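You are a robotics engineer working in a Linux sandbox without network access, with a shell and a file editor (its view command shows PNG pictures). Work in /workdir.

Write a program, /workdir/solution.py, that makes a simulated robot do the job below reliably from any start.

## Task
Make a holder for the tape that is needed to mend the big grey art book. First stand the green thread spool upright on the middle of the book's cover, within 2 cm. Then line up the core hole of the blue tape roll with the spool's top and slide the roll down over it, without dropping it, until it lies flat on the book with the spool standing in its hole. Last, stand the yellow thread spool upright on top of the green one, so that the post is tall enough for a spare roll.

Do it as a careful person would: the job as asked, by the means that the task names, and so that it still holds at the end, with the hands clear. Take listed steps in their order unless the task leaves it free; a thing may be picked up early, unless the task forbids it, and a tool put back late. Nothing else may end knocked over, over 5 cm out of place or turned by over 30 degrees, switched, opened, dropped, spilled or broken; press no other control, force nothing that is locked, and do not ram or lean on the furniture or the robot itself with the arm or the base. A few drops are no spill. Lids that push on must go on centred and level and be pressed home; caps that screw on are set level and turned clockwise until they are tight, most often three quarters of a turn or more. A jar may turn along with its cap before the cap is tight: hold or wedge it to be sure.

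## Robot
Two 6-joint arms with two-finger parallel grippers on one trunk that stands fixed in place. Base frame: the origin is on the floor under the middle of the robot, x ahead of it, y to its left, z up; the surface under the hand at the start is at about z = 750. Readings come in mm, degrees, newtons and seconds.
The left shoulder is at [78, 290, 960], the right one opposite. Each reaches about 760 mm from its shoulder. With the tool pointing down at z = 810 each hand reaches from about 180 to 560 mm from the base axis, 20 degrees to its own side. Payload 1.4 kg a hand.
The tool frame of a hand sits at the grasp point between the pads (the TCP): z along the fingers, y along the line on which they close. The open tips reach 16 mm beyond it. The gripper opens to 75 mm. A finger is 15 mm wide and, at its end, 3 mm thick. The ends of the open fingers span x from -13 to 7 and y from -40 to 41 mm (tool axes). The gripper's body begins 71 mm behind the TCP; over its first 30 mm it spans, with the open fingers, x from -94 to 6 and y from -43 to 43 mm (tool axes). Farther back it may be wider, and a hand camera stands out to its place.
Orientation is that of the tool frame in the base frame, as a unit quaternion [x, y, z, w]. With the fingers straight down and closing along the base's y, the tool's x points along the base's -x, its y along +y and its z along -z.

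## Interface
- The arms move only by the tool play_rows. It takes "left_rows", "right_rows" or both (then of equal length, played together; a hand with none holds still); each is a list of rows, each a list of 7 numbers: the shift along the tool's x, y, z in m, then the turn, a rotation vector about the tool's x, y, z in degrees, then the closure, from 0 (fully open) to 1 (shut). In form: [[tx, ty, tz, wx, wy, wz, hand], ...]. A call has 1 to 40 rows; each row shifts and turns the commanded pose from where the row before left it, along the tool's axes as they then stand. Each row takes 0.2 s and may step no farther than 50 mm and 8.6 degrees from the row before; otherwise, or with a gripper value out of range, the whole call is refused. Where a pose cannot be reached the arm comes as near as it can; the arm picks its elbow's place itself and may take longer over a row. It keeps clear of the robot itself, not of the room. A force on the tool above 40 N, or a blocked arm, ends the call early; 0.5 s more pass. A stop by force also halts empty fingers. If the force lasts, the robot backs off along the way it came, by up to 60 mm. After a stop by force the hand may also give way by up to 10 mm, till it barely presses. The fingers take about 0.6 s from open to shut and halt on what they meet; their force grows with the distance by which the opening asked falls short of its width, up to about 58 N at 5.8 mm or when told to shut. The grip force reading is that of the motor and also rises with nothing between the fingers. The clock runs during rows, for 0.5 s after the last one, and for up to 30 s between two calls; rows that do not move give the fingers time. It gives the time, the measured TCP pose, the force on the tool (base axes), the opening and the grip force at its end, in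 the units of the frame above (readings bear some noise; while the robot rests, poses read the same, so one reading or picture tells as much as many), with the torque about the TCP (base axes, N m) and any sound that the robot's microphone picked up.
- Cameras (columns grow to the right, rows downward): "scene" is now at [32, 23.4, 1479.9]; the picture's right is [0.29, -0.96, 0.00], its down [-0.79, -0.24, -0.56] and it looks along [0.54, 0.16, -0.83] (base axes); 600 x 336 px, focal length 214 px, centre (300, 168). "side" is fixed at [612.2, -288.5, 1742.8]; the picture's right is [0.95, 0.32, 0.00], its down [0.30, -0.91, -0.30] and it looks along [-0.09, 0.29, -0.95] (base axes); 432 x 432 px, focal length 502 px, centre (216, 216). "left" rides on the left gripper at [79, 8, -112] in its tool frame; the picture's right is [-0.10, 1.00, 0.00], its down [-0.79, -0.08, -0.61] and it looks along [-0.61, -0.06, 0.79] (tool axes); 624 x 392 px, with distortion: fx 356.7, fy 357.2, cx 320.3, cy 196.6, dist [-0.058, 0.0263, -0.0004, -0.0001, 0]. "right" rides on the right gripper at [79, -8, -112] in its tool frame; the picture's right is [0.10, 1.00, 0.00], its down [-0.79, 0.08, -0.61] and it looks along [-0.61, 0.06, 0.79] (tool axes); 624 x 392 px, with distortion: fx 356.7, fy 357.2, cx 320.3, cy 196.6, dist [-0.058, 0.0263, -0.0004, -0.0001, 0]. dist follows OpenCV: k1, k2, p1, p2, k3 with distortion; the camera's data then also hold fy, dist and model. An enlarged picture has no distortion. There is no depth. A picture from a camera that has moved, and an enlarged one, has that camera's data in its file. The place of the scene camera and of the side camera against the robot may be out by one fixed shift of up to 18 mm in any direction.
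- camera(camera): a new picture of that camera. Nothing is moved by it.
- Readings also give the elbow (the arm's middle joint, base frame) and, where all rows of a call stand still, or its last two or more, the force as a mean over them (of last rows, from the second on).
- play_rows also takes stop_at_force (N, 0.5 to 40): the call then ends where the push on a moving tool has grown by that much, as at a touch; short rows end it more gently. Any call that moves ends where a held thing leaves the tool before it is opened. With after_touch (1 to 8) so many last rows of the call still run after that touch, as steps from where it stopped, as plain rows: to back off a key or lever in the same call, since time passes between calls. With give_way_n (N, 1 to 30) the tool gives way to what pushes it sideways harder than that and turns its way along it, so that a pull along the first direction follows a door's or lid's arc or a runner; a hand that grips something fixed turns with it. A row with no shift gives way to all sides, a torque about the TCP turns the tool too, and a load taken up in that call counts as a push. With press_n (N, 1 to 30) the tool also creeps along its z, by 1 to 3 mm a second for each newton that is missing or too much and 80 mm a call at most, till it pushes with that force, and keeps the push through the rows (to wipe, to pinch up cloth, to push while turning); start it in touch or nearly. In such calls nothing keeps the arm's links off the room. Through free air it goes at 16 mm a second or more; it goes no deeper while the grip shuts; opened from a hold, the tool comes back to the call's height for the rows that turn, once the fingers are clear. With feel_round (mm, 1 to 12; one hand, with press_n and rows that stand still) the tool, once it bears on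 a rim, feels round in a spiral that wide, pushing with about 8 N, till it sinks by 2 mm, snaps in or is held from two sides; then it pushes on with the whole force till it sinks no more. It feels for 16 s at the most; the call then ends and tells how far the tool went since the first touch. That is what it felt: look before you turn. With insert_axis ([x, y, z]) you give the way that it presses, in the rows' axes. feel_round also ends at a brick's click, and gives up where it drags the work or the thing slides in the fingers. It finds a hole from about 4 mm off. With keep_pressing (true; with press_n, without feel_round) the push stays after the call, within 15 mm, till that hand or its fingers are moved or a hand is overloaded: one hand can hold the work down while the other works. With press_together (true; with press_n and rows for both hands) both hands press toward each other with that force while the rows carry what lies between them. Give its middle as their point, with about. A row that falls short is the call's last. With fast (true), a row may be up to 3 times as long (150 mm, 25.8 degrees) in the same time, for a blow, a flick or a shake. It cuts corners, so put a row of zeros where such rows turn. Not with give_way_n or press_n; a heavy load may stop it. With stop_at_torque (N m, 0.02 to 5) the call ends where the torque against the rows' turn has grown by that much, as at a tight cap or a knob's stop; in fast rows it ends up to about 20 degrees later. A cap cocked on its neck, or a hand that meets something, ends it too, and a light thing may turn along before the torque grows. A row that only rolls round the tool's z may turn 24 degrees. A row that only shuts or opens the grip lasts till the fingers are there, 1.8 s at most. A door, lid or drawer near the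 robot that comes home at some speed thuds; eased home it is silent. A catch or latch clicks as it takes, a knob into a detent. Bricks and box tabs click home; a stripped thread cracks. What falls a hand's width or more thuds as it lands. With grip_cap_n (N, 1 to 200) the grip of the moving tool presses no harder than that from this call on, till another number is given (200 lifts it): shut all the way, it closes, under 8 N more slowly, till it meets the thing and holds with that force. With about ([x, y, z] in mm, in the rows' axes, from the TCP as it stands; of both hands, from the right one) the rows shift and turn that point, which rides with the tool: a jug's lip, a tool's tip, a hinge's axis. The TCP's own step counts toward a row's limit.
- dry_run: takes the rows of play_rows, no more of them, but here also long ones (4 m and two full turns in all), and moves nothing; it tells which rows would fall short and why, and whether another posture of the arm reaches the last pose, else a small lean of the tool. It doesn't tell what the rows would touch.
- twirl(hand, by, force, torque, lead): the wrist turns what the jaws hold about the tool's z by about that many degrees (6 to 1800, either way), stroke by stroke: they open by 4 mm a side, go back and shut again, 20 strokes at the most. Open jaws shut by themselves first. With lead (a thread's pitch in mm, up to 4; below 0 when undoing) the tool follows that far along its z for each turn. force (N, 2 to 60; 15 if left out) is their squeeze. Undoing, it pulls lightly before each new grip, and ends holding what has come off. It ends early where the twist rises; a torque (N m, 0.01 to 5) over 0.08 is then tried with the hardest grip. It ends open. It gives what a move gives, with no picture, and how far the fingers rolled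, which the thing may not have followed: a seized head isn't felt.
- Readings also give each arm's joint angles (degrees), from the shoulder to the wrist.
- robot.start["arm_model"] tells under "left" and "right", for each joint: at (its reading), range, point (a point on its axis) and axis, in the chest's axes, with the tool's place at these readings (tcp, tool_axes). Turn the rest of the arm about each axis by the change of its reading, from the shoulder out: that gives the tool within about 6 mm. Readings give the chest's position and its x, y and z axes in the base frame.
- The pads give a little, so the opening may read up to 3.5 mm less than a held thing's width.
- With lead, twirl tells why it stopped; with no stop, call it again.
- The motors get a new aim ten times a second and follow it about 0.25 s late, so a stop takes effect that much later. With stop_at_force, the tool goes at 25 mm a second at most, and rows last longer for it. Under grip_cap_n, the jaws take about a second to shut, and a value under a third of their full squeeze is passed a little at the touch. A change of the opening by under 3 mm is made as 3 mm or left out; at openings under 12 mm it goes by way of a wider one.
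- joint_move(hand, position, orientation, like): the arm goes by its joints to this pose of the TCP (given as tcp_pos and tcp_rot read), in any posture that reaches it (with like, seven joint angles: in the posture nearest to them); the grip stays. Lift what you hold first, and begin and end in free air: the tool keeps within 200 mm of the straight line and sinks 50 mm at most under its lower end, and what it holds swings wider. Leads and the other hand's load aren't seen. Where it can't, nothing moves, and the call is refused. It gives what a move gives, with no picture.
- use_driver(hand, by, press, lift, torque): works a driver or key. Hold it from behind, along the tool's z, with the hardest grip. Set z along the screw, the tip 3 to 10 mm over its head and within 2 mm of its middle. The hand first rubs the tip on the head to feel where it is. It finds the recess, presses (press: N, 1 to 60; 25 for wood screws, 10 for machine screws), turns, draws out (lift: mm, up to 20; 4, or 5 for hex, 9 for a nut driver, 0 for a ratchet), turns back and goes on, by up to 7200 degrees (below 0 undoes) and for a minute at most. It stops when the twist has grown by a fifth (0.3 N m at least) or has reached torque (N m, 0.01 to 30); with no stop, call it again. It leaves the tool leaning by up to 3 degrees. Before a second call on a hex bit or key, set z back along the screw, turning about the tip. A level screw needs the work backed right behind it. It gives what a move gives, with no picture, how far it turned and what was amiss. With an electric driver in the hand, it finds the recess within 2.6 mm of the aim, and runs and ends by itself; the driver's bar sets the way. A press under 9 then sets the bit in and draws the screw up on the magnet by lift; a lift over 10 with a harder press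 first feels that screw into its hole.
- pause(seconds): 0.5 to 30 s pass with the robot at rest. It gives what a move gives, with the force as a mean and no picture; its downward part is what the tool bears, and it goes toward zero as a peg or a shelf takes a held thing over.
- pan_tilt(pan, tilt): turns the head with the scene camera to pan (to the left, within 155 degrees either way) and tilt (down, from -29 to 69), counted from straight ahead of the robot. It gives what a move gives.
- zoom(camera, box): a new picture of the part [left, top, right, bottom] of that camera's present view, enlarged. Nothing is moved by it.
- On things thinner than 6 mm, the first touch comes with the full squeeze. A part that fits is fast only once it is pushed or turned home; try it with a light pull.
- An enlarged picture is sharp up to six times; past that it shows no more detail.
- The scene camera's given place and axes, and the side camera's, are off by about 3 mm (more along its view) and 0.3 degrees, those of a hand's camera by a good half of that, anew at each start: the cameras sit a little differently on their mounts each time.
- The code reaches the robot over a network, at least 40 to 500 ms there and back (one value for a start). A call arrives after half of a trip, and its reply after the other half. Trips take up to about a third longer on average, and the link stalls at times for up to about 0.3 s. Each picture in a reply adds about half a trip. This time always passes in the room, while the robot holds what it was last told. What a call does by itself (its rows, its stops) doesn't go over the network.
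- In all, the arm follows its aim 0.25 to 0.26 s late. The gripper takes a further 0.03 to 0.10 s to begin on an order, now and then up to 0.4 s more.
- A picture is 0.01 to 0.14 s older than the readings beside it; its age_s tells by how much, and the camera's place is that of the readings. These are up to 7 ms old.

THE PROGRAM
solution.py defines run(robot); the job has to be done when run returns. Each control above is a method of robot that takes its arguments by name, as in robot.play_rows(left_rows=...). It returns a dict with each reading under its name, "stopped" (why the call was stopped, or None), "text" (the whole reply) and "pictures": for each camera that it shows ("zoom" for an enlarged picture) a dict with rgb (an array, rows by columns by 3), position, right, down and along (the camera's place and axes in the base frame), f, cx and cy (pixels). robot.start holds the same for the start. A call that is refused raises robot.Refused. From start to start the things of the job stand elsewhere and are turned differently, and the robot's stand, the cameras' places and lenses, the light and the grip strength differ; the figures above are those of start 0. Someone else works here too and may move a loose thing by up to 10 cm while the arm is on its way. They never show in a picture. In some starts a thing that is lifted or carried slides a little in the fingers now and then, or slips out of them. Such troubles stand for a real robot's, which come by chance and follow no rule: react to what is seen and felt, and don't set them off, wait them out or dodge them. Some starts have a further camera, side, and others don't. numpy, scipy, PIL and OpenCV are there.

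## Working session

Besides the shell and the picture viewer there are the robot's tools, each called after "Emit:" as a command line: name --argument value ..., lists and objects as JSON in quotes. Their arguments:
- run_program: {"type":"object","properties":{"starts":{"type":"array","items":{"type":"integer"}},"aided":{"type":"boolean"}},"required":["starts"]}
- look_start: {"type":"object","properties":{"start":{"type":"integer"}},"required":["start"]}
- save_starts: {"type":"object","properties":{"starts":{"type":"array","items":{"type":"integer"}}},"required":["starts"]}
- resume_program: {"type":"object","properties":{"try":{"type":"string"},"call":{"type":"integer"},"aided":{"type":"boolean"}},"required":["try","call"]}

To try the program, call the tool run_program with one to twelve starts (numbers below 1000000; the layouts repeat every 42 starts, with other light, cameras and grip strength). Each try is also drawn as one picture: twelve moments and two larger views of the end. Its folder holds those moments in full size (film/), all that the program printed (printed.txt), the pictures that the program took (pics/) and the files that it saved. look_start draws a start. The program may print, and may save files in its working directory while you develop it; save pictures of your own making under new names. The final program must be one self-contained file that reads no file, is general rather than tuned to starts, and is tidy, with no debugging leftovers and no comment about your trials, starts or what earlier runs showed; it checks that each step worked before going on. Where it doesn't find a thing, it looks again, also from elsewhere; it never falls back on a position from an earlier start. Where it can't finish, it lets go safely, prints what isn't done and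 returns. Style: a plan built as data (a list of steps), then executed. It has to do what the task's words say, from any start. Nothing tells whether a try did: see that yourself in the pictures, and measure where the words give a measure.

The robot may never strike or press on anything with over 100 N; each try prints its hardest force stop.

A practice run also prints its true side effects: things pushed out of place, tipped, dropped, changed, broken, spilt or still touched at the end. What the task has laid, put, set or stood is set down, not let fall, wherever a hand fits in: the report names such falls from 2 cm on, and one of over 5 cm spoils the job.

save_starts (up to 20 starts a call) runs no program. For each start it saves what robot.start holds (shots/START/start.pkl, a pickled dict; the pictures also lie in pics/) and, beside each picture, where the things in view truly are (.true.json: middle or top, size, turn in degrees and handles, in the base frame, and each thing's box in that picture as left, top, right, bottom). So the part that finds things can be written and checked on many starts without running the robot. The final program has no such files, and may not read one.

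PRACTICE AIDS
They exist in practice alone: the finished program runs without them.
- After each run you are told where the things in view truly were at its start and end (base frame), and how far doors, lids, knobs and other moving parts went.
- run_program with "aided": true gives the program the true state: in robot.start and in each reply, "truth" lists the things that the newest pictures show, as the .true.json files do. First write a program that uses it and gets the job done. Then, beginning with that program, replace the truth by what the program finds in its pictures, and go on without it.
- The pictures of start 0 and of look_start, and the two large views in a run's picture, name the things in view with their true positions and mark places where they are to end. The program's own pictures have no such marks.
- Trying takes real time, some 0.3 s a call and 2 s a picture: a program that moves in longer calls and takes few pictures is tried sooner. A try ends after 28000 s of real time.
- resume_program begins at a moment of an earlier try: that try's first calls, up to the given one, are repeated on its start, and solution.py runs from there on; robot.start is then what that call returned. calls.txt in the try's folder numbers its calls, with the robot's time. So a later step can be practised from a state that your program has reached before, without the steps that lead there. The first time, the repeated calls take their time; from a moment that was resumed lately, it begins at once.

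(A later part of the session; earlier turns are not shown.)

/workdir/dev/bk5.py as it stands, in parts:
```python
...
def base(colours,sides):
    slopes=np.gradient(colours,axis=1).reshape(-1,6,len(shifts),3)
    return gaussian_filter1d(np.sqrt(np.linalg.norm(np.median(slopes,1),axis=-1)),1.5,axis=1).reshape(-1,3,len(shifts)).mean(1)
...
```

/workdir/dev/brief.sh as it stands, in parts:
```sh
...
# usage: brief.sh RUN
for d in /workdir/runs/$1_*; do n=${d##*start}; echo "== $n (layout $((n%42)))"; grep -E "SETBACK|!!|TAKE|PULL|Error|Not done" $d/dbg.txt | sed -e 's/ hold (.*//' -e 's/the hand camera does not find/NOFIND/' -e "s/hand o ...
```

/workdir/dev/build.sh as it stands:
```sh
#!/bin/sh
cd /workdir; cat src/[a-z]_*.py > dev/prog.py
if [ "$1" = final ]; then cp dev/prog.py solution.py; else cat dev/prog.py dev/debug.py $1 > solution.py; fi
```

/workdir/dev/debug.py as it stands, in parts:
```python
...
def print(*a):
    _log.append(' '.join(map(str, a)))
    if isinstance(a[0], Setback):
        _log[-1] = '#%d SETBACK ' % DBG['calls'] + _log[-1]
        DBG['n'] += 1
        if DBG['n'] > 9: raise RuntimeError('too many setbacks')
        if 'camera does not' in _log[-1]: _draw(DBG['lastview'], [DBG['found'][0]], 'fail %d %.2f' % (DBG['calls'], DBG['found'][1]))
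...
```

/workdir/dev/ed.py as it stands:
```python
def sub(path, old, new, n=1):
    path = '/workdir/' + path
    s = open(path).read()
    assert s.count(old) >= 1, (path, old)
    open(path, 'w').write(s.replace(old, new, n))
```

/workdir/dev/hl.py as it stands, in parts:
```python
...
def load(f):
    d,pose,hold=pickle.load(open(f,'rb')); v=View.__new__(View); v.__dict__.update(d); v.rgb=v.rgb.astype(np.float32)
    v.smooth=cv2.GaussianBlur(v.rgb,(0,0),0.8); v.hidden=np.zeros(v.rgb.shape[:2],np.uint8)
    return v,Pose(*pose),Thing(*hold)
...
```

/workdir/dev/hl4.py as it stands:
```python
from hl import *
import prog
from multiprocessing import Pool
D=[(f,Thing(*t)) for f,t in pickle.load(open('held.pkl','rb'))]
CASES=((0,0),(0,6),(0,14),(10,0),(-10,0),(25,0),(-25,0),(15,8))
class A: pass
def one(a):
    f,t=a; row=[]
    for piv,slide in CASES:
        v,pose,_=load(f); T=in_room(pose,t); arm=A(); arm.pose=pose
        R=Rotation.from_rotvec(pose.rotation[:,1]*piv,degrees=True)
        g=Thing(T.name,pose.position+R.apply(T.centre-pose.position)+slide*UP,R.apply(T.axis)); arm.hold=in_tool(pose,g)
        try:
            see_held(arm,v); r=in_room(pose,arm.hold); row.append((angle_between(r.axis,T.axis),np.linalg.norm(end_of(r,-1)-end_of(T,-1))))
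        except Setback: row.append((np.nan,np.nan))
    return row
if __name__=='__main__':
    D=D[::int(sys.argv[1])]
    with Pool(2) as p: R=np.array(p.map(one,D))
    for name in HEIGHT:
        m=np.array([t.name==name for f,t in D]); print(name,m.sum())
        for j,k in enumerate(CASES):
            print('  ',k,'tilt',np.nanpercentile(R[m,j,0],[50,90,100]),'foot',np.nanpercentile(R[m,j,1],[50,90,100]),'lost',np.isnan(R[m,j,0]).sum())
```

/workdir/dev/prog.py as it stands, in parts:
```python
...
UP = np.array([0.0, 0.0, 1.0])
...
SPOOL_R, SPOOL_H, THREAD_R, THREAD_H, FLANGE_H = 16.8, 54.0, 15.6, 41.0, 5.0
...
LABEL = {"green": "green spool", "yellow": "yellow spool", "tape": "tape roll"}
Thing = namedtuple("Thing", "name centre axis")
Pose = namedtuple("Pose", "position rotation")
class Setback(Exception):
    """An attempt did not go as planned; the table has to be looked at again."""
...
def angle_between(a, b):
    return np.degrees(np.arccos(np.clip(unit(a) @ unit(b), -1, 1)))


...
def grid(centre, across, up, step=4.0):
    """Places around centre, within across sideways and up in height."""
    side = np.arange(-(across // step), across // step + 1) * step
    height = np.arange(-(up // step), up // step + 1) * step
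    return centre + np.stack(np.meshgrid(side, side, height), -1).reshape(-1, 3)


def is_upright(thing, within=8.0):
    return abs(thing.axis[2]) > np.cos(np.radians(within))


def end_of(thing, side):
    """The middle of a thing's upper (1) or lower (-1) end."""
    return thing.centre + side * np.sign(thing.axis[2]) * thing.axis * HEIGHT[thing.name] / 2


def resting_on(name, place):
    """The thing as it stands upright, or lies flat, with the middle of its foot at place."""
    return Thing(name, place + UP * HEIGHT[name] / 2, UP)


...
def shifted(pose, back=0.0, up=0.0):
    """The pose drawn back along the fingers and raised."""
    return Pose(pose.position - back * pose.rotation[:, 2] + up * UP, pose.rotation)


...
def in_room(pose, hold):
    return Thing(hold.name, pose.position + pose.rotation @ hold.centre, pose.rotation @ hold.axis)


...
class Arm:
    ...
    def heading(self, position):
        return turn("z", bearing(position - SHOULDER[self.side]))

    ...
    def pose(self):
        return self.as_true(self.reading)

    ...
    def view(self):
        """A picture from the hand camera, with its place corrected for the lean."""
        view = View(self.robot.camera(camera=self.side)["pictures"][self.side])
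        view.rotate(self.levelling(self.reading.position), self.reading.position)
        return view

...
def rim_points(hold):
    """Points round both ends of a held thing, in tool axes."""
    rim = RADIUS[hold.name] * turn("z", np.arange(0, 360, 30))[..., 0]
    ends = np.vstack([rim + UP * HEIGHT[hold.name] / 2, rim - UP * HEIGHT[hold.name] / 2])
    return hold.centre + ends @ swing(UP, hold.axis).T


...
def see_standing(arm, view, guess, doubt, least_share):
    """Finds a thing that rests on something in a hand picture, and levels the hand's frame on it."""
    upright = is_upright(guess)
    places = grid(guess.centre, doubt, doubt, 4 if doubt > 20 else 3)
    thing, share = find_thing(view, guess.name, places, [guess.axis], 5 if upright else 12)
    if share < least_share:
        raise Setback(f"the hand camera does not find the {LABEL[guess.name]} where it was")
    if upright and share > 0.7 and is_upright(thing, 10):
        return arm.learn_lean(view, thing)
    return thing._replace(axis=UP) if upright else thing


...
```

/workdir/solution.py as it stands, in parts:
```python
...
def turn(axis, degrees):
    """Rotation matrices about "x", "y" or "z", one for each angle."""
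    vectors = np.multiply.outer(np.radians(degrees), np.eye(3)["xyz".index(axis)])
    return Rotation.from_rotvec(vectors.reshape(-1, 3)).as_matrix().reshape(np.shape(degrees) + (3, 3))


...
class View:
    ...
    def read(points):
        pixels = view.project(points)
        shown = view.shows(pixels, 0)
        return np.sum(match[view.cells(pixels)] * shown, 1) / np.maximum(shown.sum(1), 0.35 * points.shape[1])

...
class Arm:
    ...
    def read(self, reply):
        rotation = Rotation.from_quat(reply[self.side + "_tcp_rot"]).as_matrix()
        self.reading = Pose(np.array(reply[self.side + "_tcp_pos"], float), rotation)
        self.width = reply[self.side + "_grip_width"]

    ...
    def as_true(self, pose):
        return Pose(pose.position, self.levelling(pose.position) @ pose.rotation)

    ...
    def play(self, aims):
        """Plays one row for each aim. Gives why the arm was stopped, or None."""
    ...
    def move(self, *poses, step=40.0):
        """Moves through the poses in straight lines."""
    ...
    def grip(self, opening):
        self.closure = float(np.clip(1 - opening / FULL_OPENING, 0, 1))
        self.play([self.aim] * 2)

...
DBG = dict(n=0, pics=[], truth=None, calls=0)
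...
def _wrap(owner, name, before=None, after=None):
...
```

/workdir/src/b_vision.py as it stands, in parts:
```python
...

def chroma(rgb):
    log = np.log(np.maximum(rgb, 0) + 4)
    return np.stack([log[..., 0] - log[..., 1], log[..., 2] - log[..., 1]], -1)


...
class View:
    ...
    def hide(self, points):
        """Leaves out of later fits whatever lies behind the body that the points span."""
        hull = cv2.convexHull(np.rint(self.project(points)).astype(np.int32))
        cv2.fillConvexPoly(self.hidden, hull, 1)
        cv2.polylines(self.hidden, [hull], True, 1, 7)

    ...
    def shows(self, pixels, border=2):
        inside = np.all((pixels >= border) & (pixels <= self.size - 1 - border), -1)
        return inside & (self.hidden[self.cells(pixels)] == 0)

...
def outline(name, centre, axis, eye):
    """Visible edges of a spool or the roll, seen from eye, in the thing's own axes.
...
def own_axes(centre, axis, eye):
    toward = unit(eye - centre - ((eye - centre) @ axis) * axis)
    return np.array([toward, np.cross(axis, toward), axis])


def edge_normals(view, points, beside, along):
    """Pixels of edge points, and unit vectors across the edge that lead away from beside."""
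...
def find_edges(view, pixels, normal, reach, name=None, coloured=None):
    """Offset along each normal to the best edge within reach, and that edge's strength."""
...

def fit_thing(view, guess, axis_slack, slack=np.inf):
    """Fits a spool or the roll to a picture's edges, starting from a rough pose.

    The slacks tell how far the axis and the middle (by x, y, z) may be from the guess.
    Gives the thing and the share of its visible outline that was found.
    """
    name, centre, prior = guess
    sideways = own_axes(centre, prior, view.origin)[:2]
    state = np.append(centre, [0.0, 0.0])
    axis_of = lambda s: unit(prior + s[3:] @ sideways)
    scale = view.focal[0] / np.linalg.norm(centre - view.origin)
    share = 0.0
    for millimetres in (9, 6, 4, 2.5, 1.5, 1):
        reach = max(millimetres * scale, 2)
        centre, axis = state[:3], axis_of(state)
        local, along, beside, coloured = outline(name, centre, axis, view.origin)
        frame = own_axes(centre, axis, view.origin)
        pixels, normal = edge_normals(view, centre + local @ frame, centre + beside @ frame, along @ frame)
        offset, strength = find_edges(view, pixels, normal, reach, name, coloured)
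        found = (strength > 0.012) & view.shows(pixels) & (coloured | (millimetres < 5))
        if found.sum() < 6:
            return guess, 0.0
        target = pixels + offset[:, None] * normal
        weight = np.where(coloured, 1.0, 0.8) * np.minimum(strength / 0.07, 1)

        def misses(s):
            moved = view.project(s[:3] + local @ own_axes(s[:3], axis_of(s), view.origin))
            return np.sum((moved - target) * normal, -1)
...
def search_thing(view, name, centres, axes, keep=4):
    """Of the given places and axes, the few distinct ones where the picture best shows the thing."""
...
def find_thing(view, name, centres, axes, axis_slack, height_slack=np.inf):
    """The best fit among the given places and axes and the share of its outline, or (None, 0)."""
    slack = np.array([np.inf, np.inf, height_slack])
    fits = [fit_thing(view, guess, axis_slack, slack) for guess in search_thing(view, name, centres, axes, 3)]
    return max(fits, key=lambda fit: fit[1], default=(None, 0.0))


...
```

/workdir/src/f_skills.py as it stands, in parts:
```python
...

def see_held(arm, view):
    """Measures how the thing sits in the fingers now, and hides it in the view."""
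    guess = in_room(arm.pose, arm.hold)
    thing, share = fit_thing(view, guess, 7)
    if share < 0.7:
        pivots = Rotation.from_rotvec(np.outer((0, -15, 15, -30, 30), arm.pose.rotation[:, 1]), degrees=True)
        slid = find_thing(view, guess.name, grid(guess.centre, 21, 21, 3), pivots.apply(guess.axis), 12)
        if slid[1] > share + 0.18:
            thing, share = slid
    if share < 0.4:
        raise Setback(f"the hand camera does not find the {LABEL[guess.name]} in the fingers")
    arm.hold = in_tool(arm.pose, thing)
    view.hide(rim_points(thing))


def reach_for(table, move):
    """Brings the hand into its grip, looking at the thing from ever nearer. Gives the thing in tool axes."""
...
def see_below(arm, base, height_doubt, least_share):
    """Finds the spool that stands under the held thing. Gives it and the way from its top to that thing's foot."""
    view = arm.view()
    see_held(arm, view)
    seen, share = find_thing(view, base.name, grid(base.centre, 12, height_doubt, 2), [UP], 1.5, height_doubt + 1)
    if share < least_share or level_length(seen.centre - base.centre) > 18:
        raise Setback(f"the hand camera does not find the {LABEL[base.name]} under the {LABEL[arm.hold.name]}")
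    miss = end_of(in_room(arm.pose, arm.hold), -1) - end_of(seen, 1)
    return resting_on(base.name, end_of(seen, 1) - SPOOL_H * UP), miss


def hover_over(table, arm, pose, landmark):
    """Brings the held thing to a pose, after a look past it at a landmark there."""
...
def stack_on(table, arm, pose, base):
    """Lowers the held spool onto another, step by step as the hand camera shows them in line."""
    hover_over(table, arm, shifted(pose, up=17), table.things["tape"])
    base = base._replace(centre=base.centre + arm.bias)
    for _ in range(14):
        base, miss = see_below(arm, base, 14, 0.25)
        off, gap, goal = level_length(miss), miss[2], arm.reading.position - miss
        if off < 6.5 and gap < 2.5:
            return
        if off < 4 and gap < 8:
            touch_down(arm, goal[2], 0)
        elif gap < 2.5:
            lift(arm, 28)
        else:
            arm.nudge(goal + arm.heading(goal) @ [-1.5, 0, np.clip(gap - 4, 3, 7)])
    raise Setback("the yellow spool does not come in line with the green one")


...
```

```bash
cd /workdir/dev; cat > hl5.py <<'EOF'
from hl import *
from multiprocessing import Pool
D=[(f,Thing(*t)) for f,t in pickle.load(open('held.pkl','rb')) if t[0]!='tape']
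def shares(view,t):
    local,along,beside,coloured=outline(t.name,t.centre,t.axis,view.origin); frame=own_axes(t.centre,t.axis,view.origin)
    pixels,normal=edge_normals(view,t.centre+local@frame,t.centre+beside@frame,along@frame)
    offset,strength=find_edges(view,pixels,normal,3,t.name,coloured); shown=view.shows(pixels)
    arc=np.abs(along[:,2])<.5; out=[]
    for sel in (coloured,np.ones_like(arc),arc):
        for tol in (2,1.2,0.7):
            out.append(np.mean(((strength>0.012)&(np.abs(offset)<tol))[sel&shown]))
    return out
def one(a):
    f,t=a; v,pose,_=load(f); T=in_room(pose,t); row=[]
    for piv in (0,12,-12,24,-24):
        R=Rotation.from_rotvec(pose.rotation[:,1]*piv,degrees=True)
        r,s=fit_thing(v,T._replace(axis=R.apply(T.axis)),7 if piv==0 else 1); row.append(shares(v,r))
    return row
with Pool(2) as p: R=np.array(p.map(one,D))
np.set_printoptions(precision=2)
k=0
for sel in ('col','all','arcs'):
    for tol in (2,1.2,.7):
        print(sel,tol,'right',np.percentile(R[:,0,k],[0,10,50]),*['| %s'%np.percentile(R[:,0,k]-R[:,j,k],[0,10,50]) for j in range(1,5)]); k+=1
EOF
time OMP_NUM_THREADS=1 python3 hl5.py
```

```text
col 2 right [0.48 0.58 0.78] | [-0.15 -0.07  0.08] | [-0.12 -0.02  0.17] | [-0.13 -0.03  0.18] | [0.13 0.21 0.35]
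col 1.2 right [0.37 0.48 0.63] | [-0.15 -0.07  0.08] | [-0.12 -0.02  0.15] | [-0.17  0.    0.18] | [0.08 0.2  0.32]
col 0.7 right [0.2  0.33 0.47] | [-0.15 -0.08  0.1 ] | [-0.17 -0.02  0.13] | [-0.17  0.02  0.17] | [-0.03  0.15  0.28]
all 2 right [0.58 0.69 0.82] | [-0.15  0.04  0.13] | [0.05 0.18 0.31] | [0.08 0.14 0.27] | [0.29 0.34 0.43]
all 1.2 right [0.52 0.58 0.69] | [0.02 0.08 0.18] | [0.08 0.19 0.31] | [0.1  0.18 0.29] | [0.25 0.34 0.4 ]
all 0.7 right [0.41 0.45 0.55] | [0.03 0.1  0.19] | [0.11 0.18 0.29] | [0.07 0.18 0.29] | [0.19 0.28 0.36]
arcs 2 right [0.63 0.65 0.83] | [-0.06  0.02  0.13] | [0.   0.18 0.31] | [0.04 0.15 0.29] | [0.17 0.29 0.47]
arcs 1.2 right [0.48 0.56 0.63] | [0.04 0.09 0.17] | [0.04 0.15 0.3 ] | [0.04 0.17 0.29] | [0.15 0.25 0.38]
arcs 0.7 right [0.29 0.4  0.52] | [-0.08  0.09  0.21] | [0.06 0.16 0.29] | [-0.06  0.15  0.29] | [0.07 0.2  0.35]
real	0m17.391s
user	0m33.030s
sys	0m0.347s
```

```bash
cd /workdir/dev; python3 - <<'EOF'
from ed import sub
sub('src/b_vision.py','''def fit_thing(view, guess, axis_slack, slack=np.inf):
''','''def trace(view, thing, reach):
    """Looks for edges near a thing's outline.

    Gives the outline's points in the thing's axes, which of them border its colour, their pixels
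    and normals, and the offsets and strengths of the edges.
    """
    name, centre, axis = thing
    local, along, beside, coloured = outline(name, centre, axis, view.origin)
    frame = own_axes(centre, axis, view.origin)
    pixels, normal = edge_normals(view, centre + local @ frame, centre + beside @ frame, along @ frame)
    return local, coloured, pixels, normal, *find_edges(view, pixels, normal, reach, name, coloured)


def agreement(view, thing):
    """The share of a thing's whole outline that lies closely on edges; a finer measure than a fit's share."""
    *_, offset, strength = trace(view, thing, 3)
    return np.mean((strength > FAINT_EDGE) & (np.abs(offset) < 1.2))


def fit_thing(view, guess, axis_slack, slack=np.inf):
''')
sub('src/b_vision.py','''        centre, axis = state[:3], axis_of(state)
        local, along, beside, coloured = outline(name, centre, axis, view.origin)
        frame = own_axes(centre, axis, view.origin)
        pixels, normal = edge_normals(view, centre + local @ frame, centre + beside @ frame, along @ frame)
        offset, strength = find_edges(view, pixels, normal, reach, name, coloured)
        found = (strength > 0.012) &''','''        local, coloured, pixels, normal, offset, strength = trace(view, Thing(name, state[:3], axis_of(state)), reach)
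        found = (strength > FAINT_EDGE) &''')
sub('src/b_vision.py','''def chroma(rgb):''','''FAINT_EDGE = 0.012


def chroma(rgb):''')
sub('src/f_skills.py','''    thing, share = fit_thing(view, guess, 7)
    if share < 0.7:
        pivots = Rotation.from_rotvec(np.outer((0, -15, 15, -30, 30), arm.pose.rotation[:, 1]), degrees=True)
        slid = find_thing(view, guess.name, grid(guess.centre, 21, 21, 3), pivots.apply(guess.axis), 12)
        if slid[1] > share + 0.18:
            thing, share = slid
''','''    thing, share = fit_thing(view, guess, 7)
    if agreement(view, thing) < 0.7:
        pivots = Rotation.from_rotvec(np.outer((-26, -13, 0, 13, 26), arm.pose.rotation[:, 1]), degrees=True)
        places, axes = grid(guess.centre, 21, 21, 3), pivots.apply(guess.axis)
        fits = [fit_thing(view, slid, 7) for axis in axes for slid in search_thing(view, guess.name, places, [axis], 1)]
        best = max(fits, key=lambda fit: agreement(view, fit[0]), default=(thing, share))
        if agreement(view, best[0]) > agreement(view, thing) + 0.07:
            thing, share = best
''')
EOF
sh build.sh; time OMP_NUM_THREADS=1 python3 hl4.py 1
```

```text
green 34
   (0, 0) tilt [0.6 1.6 2.3] foot [0.7 1.  1.3] lost 0
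   (0, 6) tilt [0.7 1.5 2.2] foot [0.7 1.  1.3] lost 0
   (0, 14) tilt [1.  3.3 4.3] foot [0.9 1.4 2.4] lost 0
   (10, 0) tilt [1.9 3.8 6.4] foot [1.  1.7 2.5] lost 0
   (-10, 0) tilt [1.5 3.7 5.8] foot [0.9 1.5 1.8] lost 0
   (25, 0) tilt [1.5 3.6 7.1] foot [0.9 1.6 2.6] lost 0
   (-25, 0) tilt [0.8 2.2 3.1] foot [0.8 1.2 1.4] lost 0
   (15, 8) tilt [1.9 4.9 7.4] foot [1.  1.7 2.7] lost 0
yellow 85
   (0, 0) tilt [1.1 2.7 6.9] foot [0.9 2.5 4.6] lost 0
   (0, 6) tilt [1.1 2.7 6.9] foot [0.9 2.5 4.6] lost 0
   (0, 14) tilt [1.3 4.3 7.3] foot [1.1 2.6 4.8] lost 0
   (10, 0) tilt [3.  6.5 9.6] foot [1.9 4.2 6. ] lost 0
   (-10, 0) tilt [1.8 4.5 7.1] foot [1.1 2.2 4.5] lost 0
   (25, 0) tilt [ 1.4  5.3 21. ] foot [ 1.1  3.2 12.8] lost 0
   (-25, 0) tilt [1.5 4.4 5.2] foot [1.3 2.4 3.3] lost 0
   (15, 8) tilt [1.6 4.5 8.8] foot [1.4 2.6 5.4] lost 0
tape 54
   (0, 0) tilt [0.1 0.2 0.3] foot [0.3 1.  1.7] lost 0
   (0, 6) tilt [0.1 0.2 0.3] foot [0.3 1.  1.7] lost 0
   (0, 14) tilt [0.1 0.2 0.3] foot [0.3 1.  1.7] lost 0
   (10, 0) tilt [0.1 0.2 0.3] foot [0.3 1.  1.6] lost 0
   (-10, 0) tilt [0.1 0.2 0.2] foot [0.3 1.  1.7] lost 0
   (25, 0) tilt [0.1 0.2 0.3] foot [0.3 1.  1.7] lost 0
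   (-25, 0) tilt [0.1 0.2 0.2] foot [0.3 1.  1.7] lost 0
   (15, 8) tilt [0.1 0.2 0.3] foot [0.3 1.  1.7] lost 0
real	3m28.094s
user	6m32.686s
sys	0m8.459s
```

```bash
cd /workdir/dev; python3 - <<'EOF'
from ed import sub
sub('src/f_skills.py','agreement(view, thing) + 0.07','agreement(view, thing) + 0.1')
sub('src/f_skills.py','''    view.hide(rim_points(thing))
''','''    view.hide(rim_points(thing))
    if angle_between(thing.axis, guess.axis) > 9:
        raise Setback(f"the {LABEL[guess.name]} has turned in the fingers")
''')
sub('src/f_skills.py','''    see_held(arm, view)
    seen, share = find_thing(view, base.name''','''    see_held(arm, view)
    held = in_room(arm.pose, arm.hold)
    if not is_upright(held, 9):
        raise Setback(f"the {LABEL[held.name]} hangs askew")
    seen, share = find_thing(view, base.name''')
sub('src/f_skills.py','''under the {LABEL[arm.hold.name]}")
    miss = end_of(in_room(arm.pose, arm.hold), -1) - end_of(seen, 1)
    return resting_on(base.name, end_of(seen, 1) - SPOOL_H * UP), miss
''','''under the {LABEL[held.name]}")
    return resting_on(base.name, end_of(seen, 1) - SPOOL_H * UP), end_of(held, -1) - end_of(seen, 1)
''')
sub('src/f_skills.py','''    hover_over(table, arm, shifted(pose, up=17), table.things["tape"])
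''','''    short = arm.heading(pose.position) @ [-9, 0, 14]
    hover_over(table, arm, Pose(pose.position + short, pose.rotation), table.things["tape"])
''')
EOF
sh build.sh; cd ..; cat dev/x_probe.py | head -40; grep -n "def " dev/t4.py
```

```text
def run(robot):
    import re; robot = Spy(robot)
    arm = Arm(robot, 'right'); arm.rest(); out = []
    for pitch in (0, 20, 35, 45, 53):
        for z in (775, 820, 865, 930):
            for head in (-20, 30, 60):
                H = turn('z', head); R = H @ turn('y', -pitch) @ FINGERS_DOWN
                P = lambda r: Pose(SHOULDER['right'] * LEVEL + H @ [r, 0, z], R)
                rs = np.arange(440, 60, -12.); rows = []; aim = arm.aim
                for p in [Pose(P(440).position * LEVEL + 1000 * UP, R)] + [P(r) for r in rs]:
                    rows.append([*((p.position - aim.position) @ aim.rotation / 1000).tolist(), *Rotation.from_matrix(aim.rotation.T @ p.rotation).as_rotvec(degrees=True).tolist(), 0]); aim = p
                t = robot.dry_run(right_rows=rows)['text']
                m = re.search(r'row (\d+): ([^;]*)', t)
                if m:
                    r = rs[max(int(m.group(1)) - 2, 0)]; d, room = posture('right', P(r))
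                    out.append('p%d z%d h%d r%d d%.0f room%.0f %s' % (pitch, z, head, r, d, room, m.group(2)[:30]))
                else: out.append('p%d z%d h%d %s' % (pitch, z, head, t[:200]))
    open('dbg.txt', 'w').write('\n'.join(out) + '\n' + t)
5:def mk(S):
12:def desc(ch,goal):
```

```bash
cd /workdir; cat > dev/x_drop.py <<'EOF'

import os, re
_PLAN = {  # book position of the layout -> what to drop, when, tilt before the drop
    0: ('green', 'take', 45), 1: ('green', 'put', 45), 2: ('tape', 'take', 0), 3: ('tape', 'hover', 0), 4: ('yellow', 'take', 45), 5: ('yellow', 'hover', 30)}
def _scenario(robot):
    m = re.search(r'start(\d+)', os.getcwd())
    k = int(m[1]) if m else int(abs(robot.start['left_tcp_pos'][0] * 10))
    print('cwd', os.getcwd(), k); return _PLAN[k % 6]
def _drop(arm, when):
    if DBG.get('sc') and arm.hold and DBG['sc'][:2] == (arm.hold.name, when):
        tilt = DBG.pop('sc')[2]; print('#%d DROP' % DBG['calls'], arm.hold.name, when)
        if tilt:
            p = arm.as_true(arm.aim); arm.move(Pose(p.position - 60 * arm.heading(p.position)[:, 0] * (when == 'hover'), p.rotation @ turn('z', tilt + 25)))
        arm.grip(60); arm.play([arm.aim] * 2); arm.grip(0)
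        raise Setback('dropped on purpose')
_wrap(None, 'take', after=lambda r, table, move: _drop(move.arm, 'take'))
_wrap(None, 'touch_down', lambda arm, h, d: _drop(arm, 'put'))
_wrap(None, 'hover_over', after=lambda r, table, arm, *a: _drop(arm, 'hover'))
_run2 = run
def run(robot):
    DBG['sc'] = _scenario(robot); print('SCENARIO', DBG['sc']); _run2(robot)
EOF
sed -i "s/^_wrap(None, 'touch_down', lambda arm, h, d: _drop(arm, 'put'))/_wrap(None, 'touch_down', lambda arm, h, d: (DBG.get('sc') or [0, 0])[1] == 'put' and (lift(arm, 35), _drop(arm, 'put')))/" dev/x_drop.py; sh dev/build.sh dev/x_drop.py; python3 -c "import ast;ast.parse(open('solution.py').read())"
```

```text
(no output)
```

Emit:
run_program --starts '[246,247,248,249,250,251]'

```text
start 246: the program ran to its end; ended at 182 s after 133 calls; force stops 0; side effects: thread spool tipped; thread spool is still touched; picture: runs/027_start246/film.png
truly, at the start (base frame, mm): thread spool middle [528.0, -183.0, 777.0], turned 22.0 degrees; art book middle [437.0, -1.0, 768.0], turned 133.0 degrees; masking tape middle [743.0, -47.0, 762.0], turned 44.0 degrees; thread spool middle [623.0, -241.0, 777.0], turned 69.0 degrees; blank watercolour board middle [361.0, 297.0, 751.0], turned -45.0 degrees; watercolour pan middle [456.0, 350.0, 758.0], turned -135.0 degrees; watercolour pan middle [414.0, 392.0, 758.0], turned -135.0 degrees; wash brush middle [325.0, 417.0, 755.0], turned -133.0 degrees
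truly, at the end (base frame, mm): thread spool middle [464.0, -26.0, 893.0], turned 66.0 degrees; art book middle [437.0, -1.0, 768.0], turned 133.0 degrees; masking tape middle [743.0, -47.0, 762.0], turned 44.0 degrees; thread spool middle [623.0, -241.0, 777.0], turned 69.0 degrees; wet watercolour board middle [191.0, 481.0, 751.0], turned -47.0 degrees; wash brush middle [325.0, 417.0, 755.0], turned -133.0 degrees; stiff tracing film middle [60.0, 626.0, 751.0], turned -43.0 degrees; taped line drawing middle [262.0, 757.0, 810.0], turned -45.0 degrees; paint dryer middle [444.0, 511.0, 784.0], turned 45.0 degrees; light box middle [262.0, 757.0, 780.0], turned -45.0 degrees; watercolour pan middle [414.0, 392.0, 758.0], turned -135.0 degrees; blank watercolour board middle [361.0, 297.0, 751.0], turned -45.0 degrees; watercolour pan middle [456.0, 350.0, 758.0], turned -135.0 degrees; flower study middle [744.0, 291.0, 969.0], turned -45.0 degrees; table easel drawer middle [748.0, 296.0, 776.0], slid to 0.0 (shut 0.0, open 150.0)
truly, parts that move: light box power switch turns from 0 (shut) to 50 (open) degrees: -0 at the start, -0 to -0 on the way, -0 at the end; paint dryer power switch turns from 0 (shut) to 50 (open) degrees: -0 at the start, -0 to -0 on the way, -0 at the end; table easel drawer slides from 0 (shut) to 150 (open) mm: 0 at the start, 0 to 0 on the way, 0 at the end
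CRASH ^^^^^^^^^^^^^^^^^^^^^
  File "solution.py", line 1310, in deliver
    print(setback)
    ~~~~~^^^^^^^^^
  File "solution.py", line 1379, in print
    if DBG['n'] > 9: raise RuntimeError('too many setbacks')
                     ^^^^^^^^^^^^^^^^^^^^^^^^^^^^^^^^^^^^^^^
RuntimeError: too many setbacks

Traceback (most recent call last):
  File "solution.py", line 1308, in deliver
    return set_down(table, arm, target if attempt == 0 else nearest_spo

start 247: the program ran to its end; ended at 158 s after 134 calls; force stops 0; side effects: none; picture: runs/027_start247/film.png
truly, at the start (base frame, mm): thread spool middle [331.0, -35.0, 777.0], turned 104.0 degrees; art book middle [607.0, -80.0, 768.0], turned 132.0 degrees; masking tape middle [469.0, -285.0, 762.0], turned -45.0 degrees; thread spool middle [316.0, -139.0, 777.0], turned -22.0 degrees; flower study middle [786.0, -320.0, 969.0], turned -135.0 degrees
truly, at the end (base frame, mm): thread spool middle [609.0, -75.0, 813.0], turned 19.0 degrees; art book middle [607.0, -80.0, 768.0], turned 132.0 degrees; masking tape middle [610.0, -83.0, 798.0], turned -43.0 degrees; thread spool middle [608.0, -75.0, 867.0], turned -69.0 degrees; drawing folder middle [279.0, -718.0, 766.0], turned 137.0 degrees; sketchbook middle [124.0, -746.0, 761.0], turned 137.0 degrees; sketchbook middle [141.0, -750.0, 755.0], turned 132.0 degrees
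truly, parts that move: table easel drawer slides from 0 (shut) to 150 (open) mm: 0 at the start, 0 to 0 on the way, 0 at the end; paint dryer power switch turns from 0 (shut) to 50 (open) degrees: -0 at the start, -0 to -0 on the way, -0 at the end
The tape holder stands.

start 248: the program ran to its end; ended at 207 s after 155 calls; force stops 0; side effects: none; picture: runs/027_start248/film.png
truly, at the start (base frame, mm): thread spool middle [472.0, -70.0, 777.0], turned -44.0 degrees; art book middle [516.0, 292.0, 768.0], turned -91.0 degrees; masking tape middle [657.0, -48.0, 762.0], turned -13.0 degrees; thread spool middle [552.0, -141.0, 777.0], turned -67.0 degrees
truly, at the end (base frame, mm): thread spool middle [519.0, 293.0, 813.0], turned -6.0 degrees; art book middle [516.0, 292.0, 768.0], turned -91.0 degrees; masking tape middle [525.0, 286.0, 798.0], turned 34.0 degrees; thread spool middle [516.0, 293.0, 867.0], turned -23.0 degrees
truly, parts that move: table easel drawer slides from 0 (shut) to 150 (open) mm: 0 at the start, 0 to 0 on the way, 0 at the end
The tape holder stands.

start 249: the program ran to its end; ended at 179 s after 117 calls; force stops 0; side effects: masking tape was dropped, not set down; picture: runs/027_start249/film.png
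truly, at the start (base frame, mm): thread spool middle [491.0, -183.0, 777.0], turned -93.0 degrees; art book middle [652.0, 31.0, 768.0], turned 93.0 degrees; masking tape middle [818.0, -219.0, 762.0], turned -166.0 degrees; thread spool middle [531.0, -313.0, 777.0], turned -165.0 degrees
truly, at the end (base frame, mm): thread spool middle [650.0, 21.0, 813.0], turned -73.0 degrees; art book middle [652.0, 31.0, 768.0], turned 93.0 degrees; masking tape middle [640.0, 17.0, 798.0], turned -117.0 degrees; thread spool middle [652.0, 23.0, 867.0], turned -133.0 degrees
truly, parts that move: table easel drawer slides from 0 (shut) to 150 (open) mm: 0 at the start, 0 to 0 on the way, 0 at the end
The tape holder stands.

start 250: the program ran to its end; ended at 270 s after 193 calls; force stops 0; side effects: none; picture: runs/027_start250/film.png
truly, at the start (base frame, mm): thread spool middle [460.0, 128.0, 777.0], turned -177.0 degrees; art book middle [642.0, 296.0, 768.0], turned 89.0 degrees; masking tape middle [649.0, -7.0, 762.0], turned 18.0 degrees; thread spool middle [482.0, -97.0, 777.0], turned 17.0 degrees
truly, at the end (base frame, mm): thread spool middle [643.0, 294.0, 813.0], turned 161.0 degrees; art book middle [642.0, 296.0, 768.0], turned 89.0 degrees; masking tape middle [645.0, 303.0, 798.0], turned 35.0 degrees; thread spool middle [642.0, 293.0, 867.0], turned -144.0 degrees
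truly, parts that move: table easel drawer slides from 0 (shut) to 150 (open) mm: 0 at the start, 0 to 0 on the way, 0 at the end; paint dryer power switch turns from 0 (shut) to 50 (open) degrees: -0 at the start, -0 to -0 on the way, -0 at the end
The tape holder stands.

start 251: the program ran to its end; ended at 208 s after 202 calls; force stops 0; side effects: none; picture: runs/027_start251/film.png
truly, at the start (base frame, mm): thread spool middle [516.0, -123.0, 777.0], turned 148.0 degrees; art book middle [643.0, 97.0, 768.0], turned -177.0 degrees; masking tape middle [646.0, -268.0, 762.0], turned -38.0 degrees; thread spool middle [451.0, -229.0, 777.0], turned 118.0 degrees
truly, at the end (base frame, mm): thread spool middle [641.0, 90.0, 813.0], turned -154.0 degrees; art book middle [643.0, 97.0, 768.0], turned -177.0 degrees; masking tape middle [643.0, 98.0, 798.0], turned 10.0 degrees; thread spool middle [634.0, 92.0, 867.0], turned 22.0 degrees
truly, parts that move: table easel drawer slides from 0 (shut) to 150 (open) mm: 0 at the start, 0 to 0 on the way, 0 at the end; paint dryer power switch turns from 0 (shut) to 50 (open) degrees: -0 at the start, -0 to -0 on the way, -0 at the end
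The tape holder stands.
```

```bash
cd /workdir; for d in runs/027_*; do echo "== $d"; grep -E "SCEN|cwd|SETBACK|!!|TAKE|PULL|DROP|Not done|axis" $d/dbg.txt | sed -e 's/ hold (.*//' -e 's/the hand camera does not find/NOFIND/' | cut -c1-200; done
```

```text
== runs/027_start246
cwd /workdir/runs/027_start246 246
SCENARIO ('green', 'take', 45)
#9 TAKE green right cost 0.3 pitch 37 yaw -25 d368
#16 SETBACK NOFIND the green spool where it was
#23 TAKE green right cost 2.7 pitch 37 yaw -61 d454
#36 DROP green take
  !! 37 play_rows None [('right hand out of reach, approached as far as the arm can', 'row 10 (row 10: joint 6 at its end (1 is at the shoulder); short by 1.0 mm and 7.0 degrees)')]
#40 SETBACK dropped on purpose
#50 SURVEY book (430.8 5.8 788.2 133.3) green (161.5 -92.6 -25.9) axis(0.8 0.6 0.0) yellow (187.3 -239.3 -9.1) tape (306.0 -45.0 -23.9)
#50 TAKE green right cost 7.2 pitch 50 yaw 14 d423
#59 SETBACK NOFIND the green spool where it was
#68 SURVEY book (430.8 5.8 788.2 133.3) green (161.4 -92.6 -25.8) axis(0.8 0.6 0.0) yellow (187.2 -239.3 -9.1) tape (305.9 -45.0 -23.9)
#68 TAKE green right cost 10.3 pitch 50 yaw 14 d425
#77 SETBACK NOFIND the green spool where it was
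#86 SURVEY book (430.8 5.8 788.3 133.3) green (161.5 -92.6 -25.8) axis(0.8 0.6 0.0) yellow (187.3 -239.3 -9.1) tape (305.9 -45.0 -23.9)
#86 TAKE green right cost 12.3 pitch 53 yaw 13 d393
#95 SETBACK NOFIND the green spool where it was
#104 SURVEY book (430.8 5.8 788.2 133.3) green (161.4 -92.6 -25.8) axis(0.8 0.6 0.0) yellow (187.3 -239.3 -9.1) tape (306.0 -45.0 -23.9)
#104 TAKE green right cost 13.3 pitch 50 yaw 14 d424
#116 SETBACK NOFIND the green spool in the fingers
#122 SETBACK NOFIND the green spool in the fingers
#126 SETBACK NOFIND the green spool in the fingers
#131 SETBACK NOFIND the green spool in the fingers
  !! 133 play_rows None [('right hand out of reach, approached as far as the arm can', 'row 5 (row 5: joint 6 at its end (1 is at the shoulder); short by 7.0 mm and 3.0 degrees)')]
#133 SETBACK the right arm was stopped: it does not reach so far
== runs/027_start247
cwd /workdir/runs/027_start247 247
SCENARIO ('green', 'put', 45)
#9 TAKE green right cost 0.4 pitch 45 yaw -5 d238
#30 DROP green put
#34 SETBACK dropped on purpose
#41 TAKE green right cost 0.1 pitch 46 yaw 4 d436
#71 TAKE tape right cost 1.3 pitch 41 yaw 3 d265
#103 TAKE yellow right cost 0.8 pitch 49 yaw 36 d182
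== runs/027_start248
cwd /workdir/runs/027_start248 248
SCENARIO ('tape', 'take', 0)
#9 TAKE green left cost 0.0 pitch 42 yaw 1 d409
#41 TAKE green left cost 0.0 pitch 42 yaw 1 d311
#69 TAKE tape left cost 5.4 pitch 49 yaw 16 d494
#82 DROP tape take
#85 SETBACK dropped on purpose
#92 TAKE tape left cost 5.2 pitch 48 yaw -17 d492
#126 TAKE yellow left cost 1.4 pitch 49 yaw 1 d469
== runs/027_start249
cwd /workdir/runs/027_start249 249
SCENARIO ('tape', 'hover', 0)
#9 TAKE green left cost 3.6 pitch 54 yaw -1 d466
#39 PULL tape right cost 26.0 pitch 62 yaw -35 d489
#58 TAKE tape right cost 5.7 pitch 51 yaw -2 d428
#74 DROP tape hover
#77 SETBACK dropped on purpose
#84 TAKE yellow right cost 4.1 pitch 54 yaw 2 d269
== runs/027_start250
cwd /workdir/runs/027_start250 250
SCENARIO ('yellow', 'take', 45)
#9 TAKE green left cost 0.6 pitch 42 yaw 43 d325
#40 TAKE tape left cost 4.8 pitch 48 yaw 14 d489
#72 TAKE yellow left cost 0.2 pitch 45 yaw 4 d425
#85 DROP yellow take
#89 SETBACK dropped on purpose
#99 SURVEY book (634.3 294.8 792.2 88.6) green (0.2 -1.2 27.0) yellow (-151.2 -319.4 -21.5) axis(0.4 0.9 0.0) tape (2.5 6.9 12.1)
#99 TAKE yellow left cost 2.1 pitch 24 yaw -257 d458
#119 SETBACK NOFIND the yellow spool in the fingers
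#127 SETBACK NOFIND the yellow spool in the fingers
#133 SETBACK NOFIND the yellow spool in the fingers
#134 SETBACK the yellow spool cannot be set down there as it is held
#135 SETBACK the yellow spool cannot be set down there as it is held
#161 TAKE yellow left cost 0.2 pitch 45 yaw -1 d291
== runs/027_start251
cwd /workdir/runs/027_start251 251
SCENARIO ('yellow', 'hover', 30)
#9 TAKE green left cost 1.9 pitch 53 yaw -27 d461
#38 TAKE tape right cost 6.0 pitch 45 yaw 2 d432
#67 TAKE tape left cost 1.7 pitch 45 yaw 3 d294
#98 TAKE yellow left cost 1.9 pitch 53 yaw 4 d468
#118 DROP yellow hover
#122 SETBACK dropped on purpose
#158 SURVEY book (645.2 92.9 787.4 3.3) green (-2.4 -8.2 27.1) tape (-1.3 0.5 12.9) yellow (-68.0 60.3 17.0) axis(0.1 1.0 -0.0)
#158 TAKE yellow left cost 5.9 pitch 25 yaw -259 d446
```

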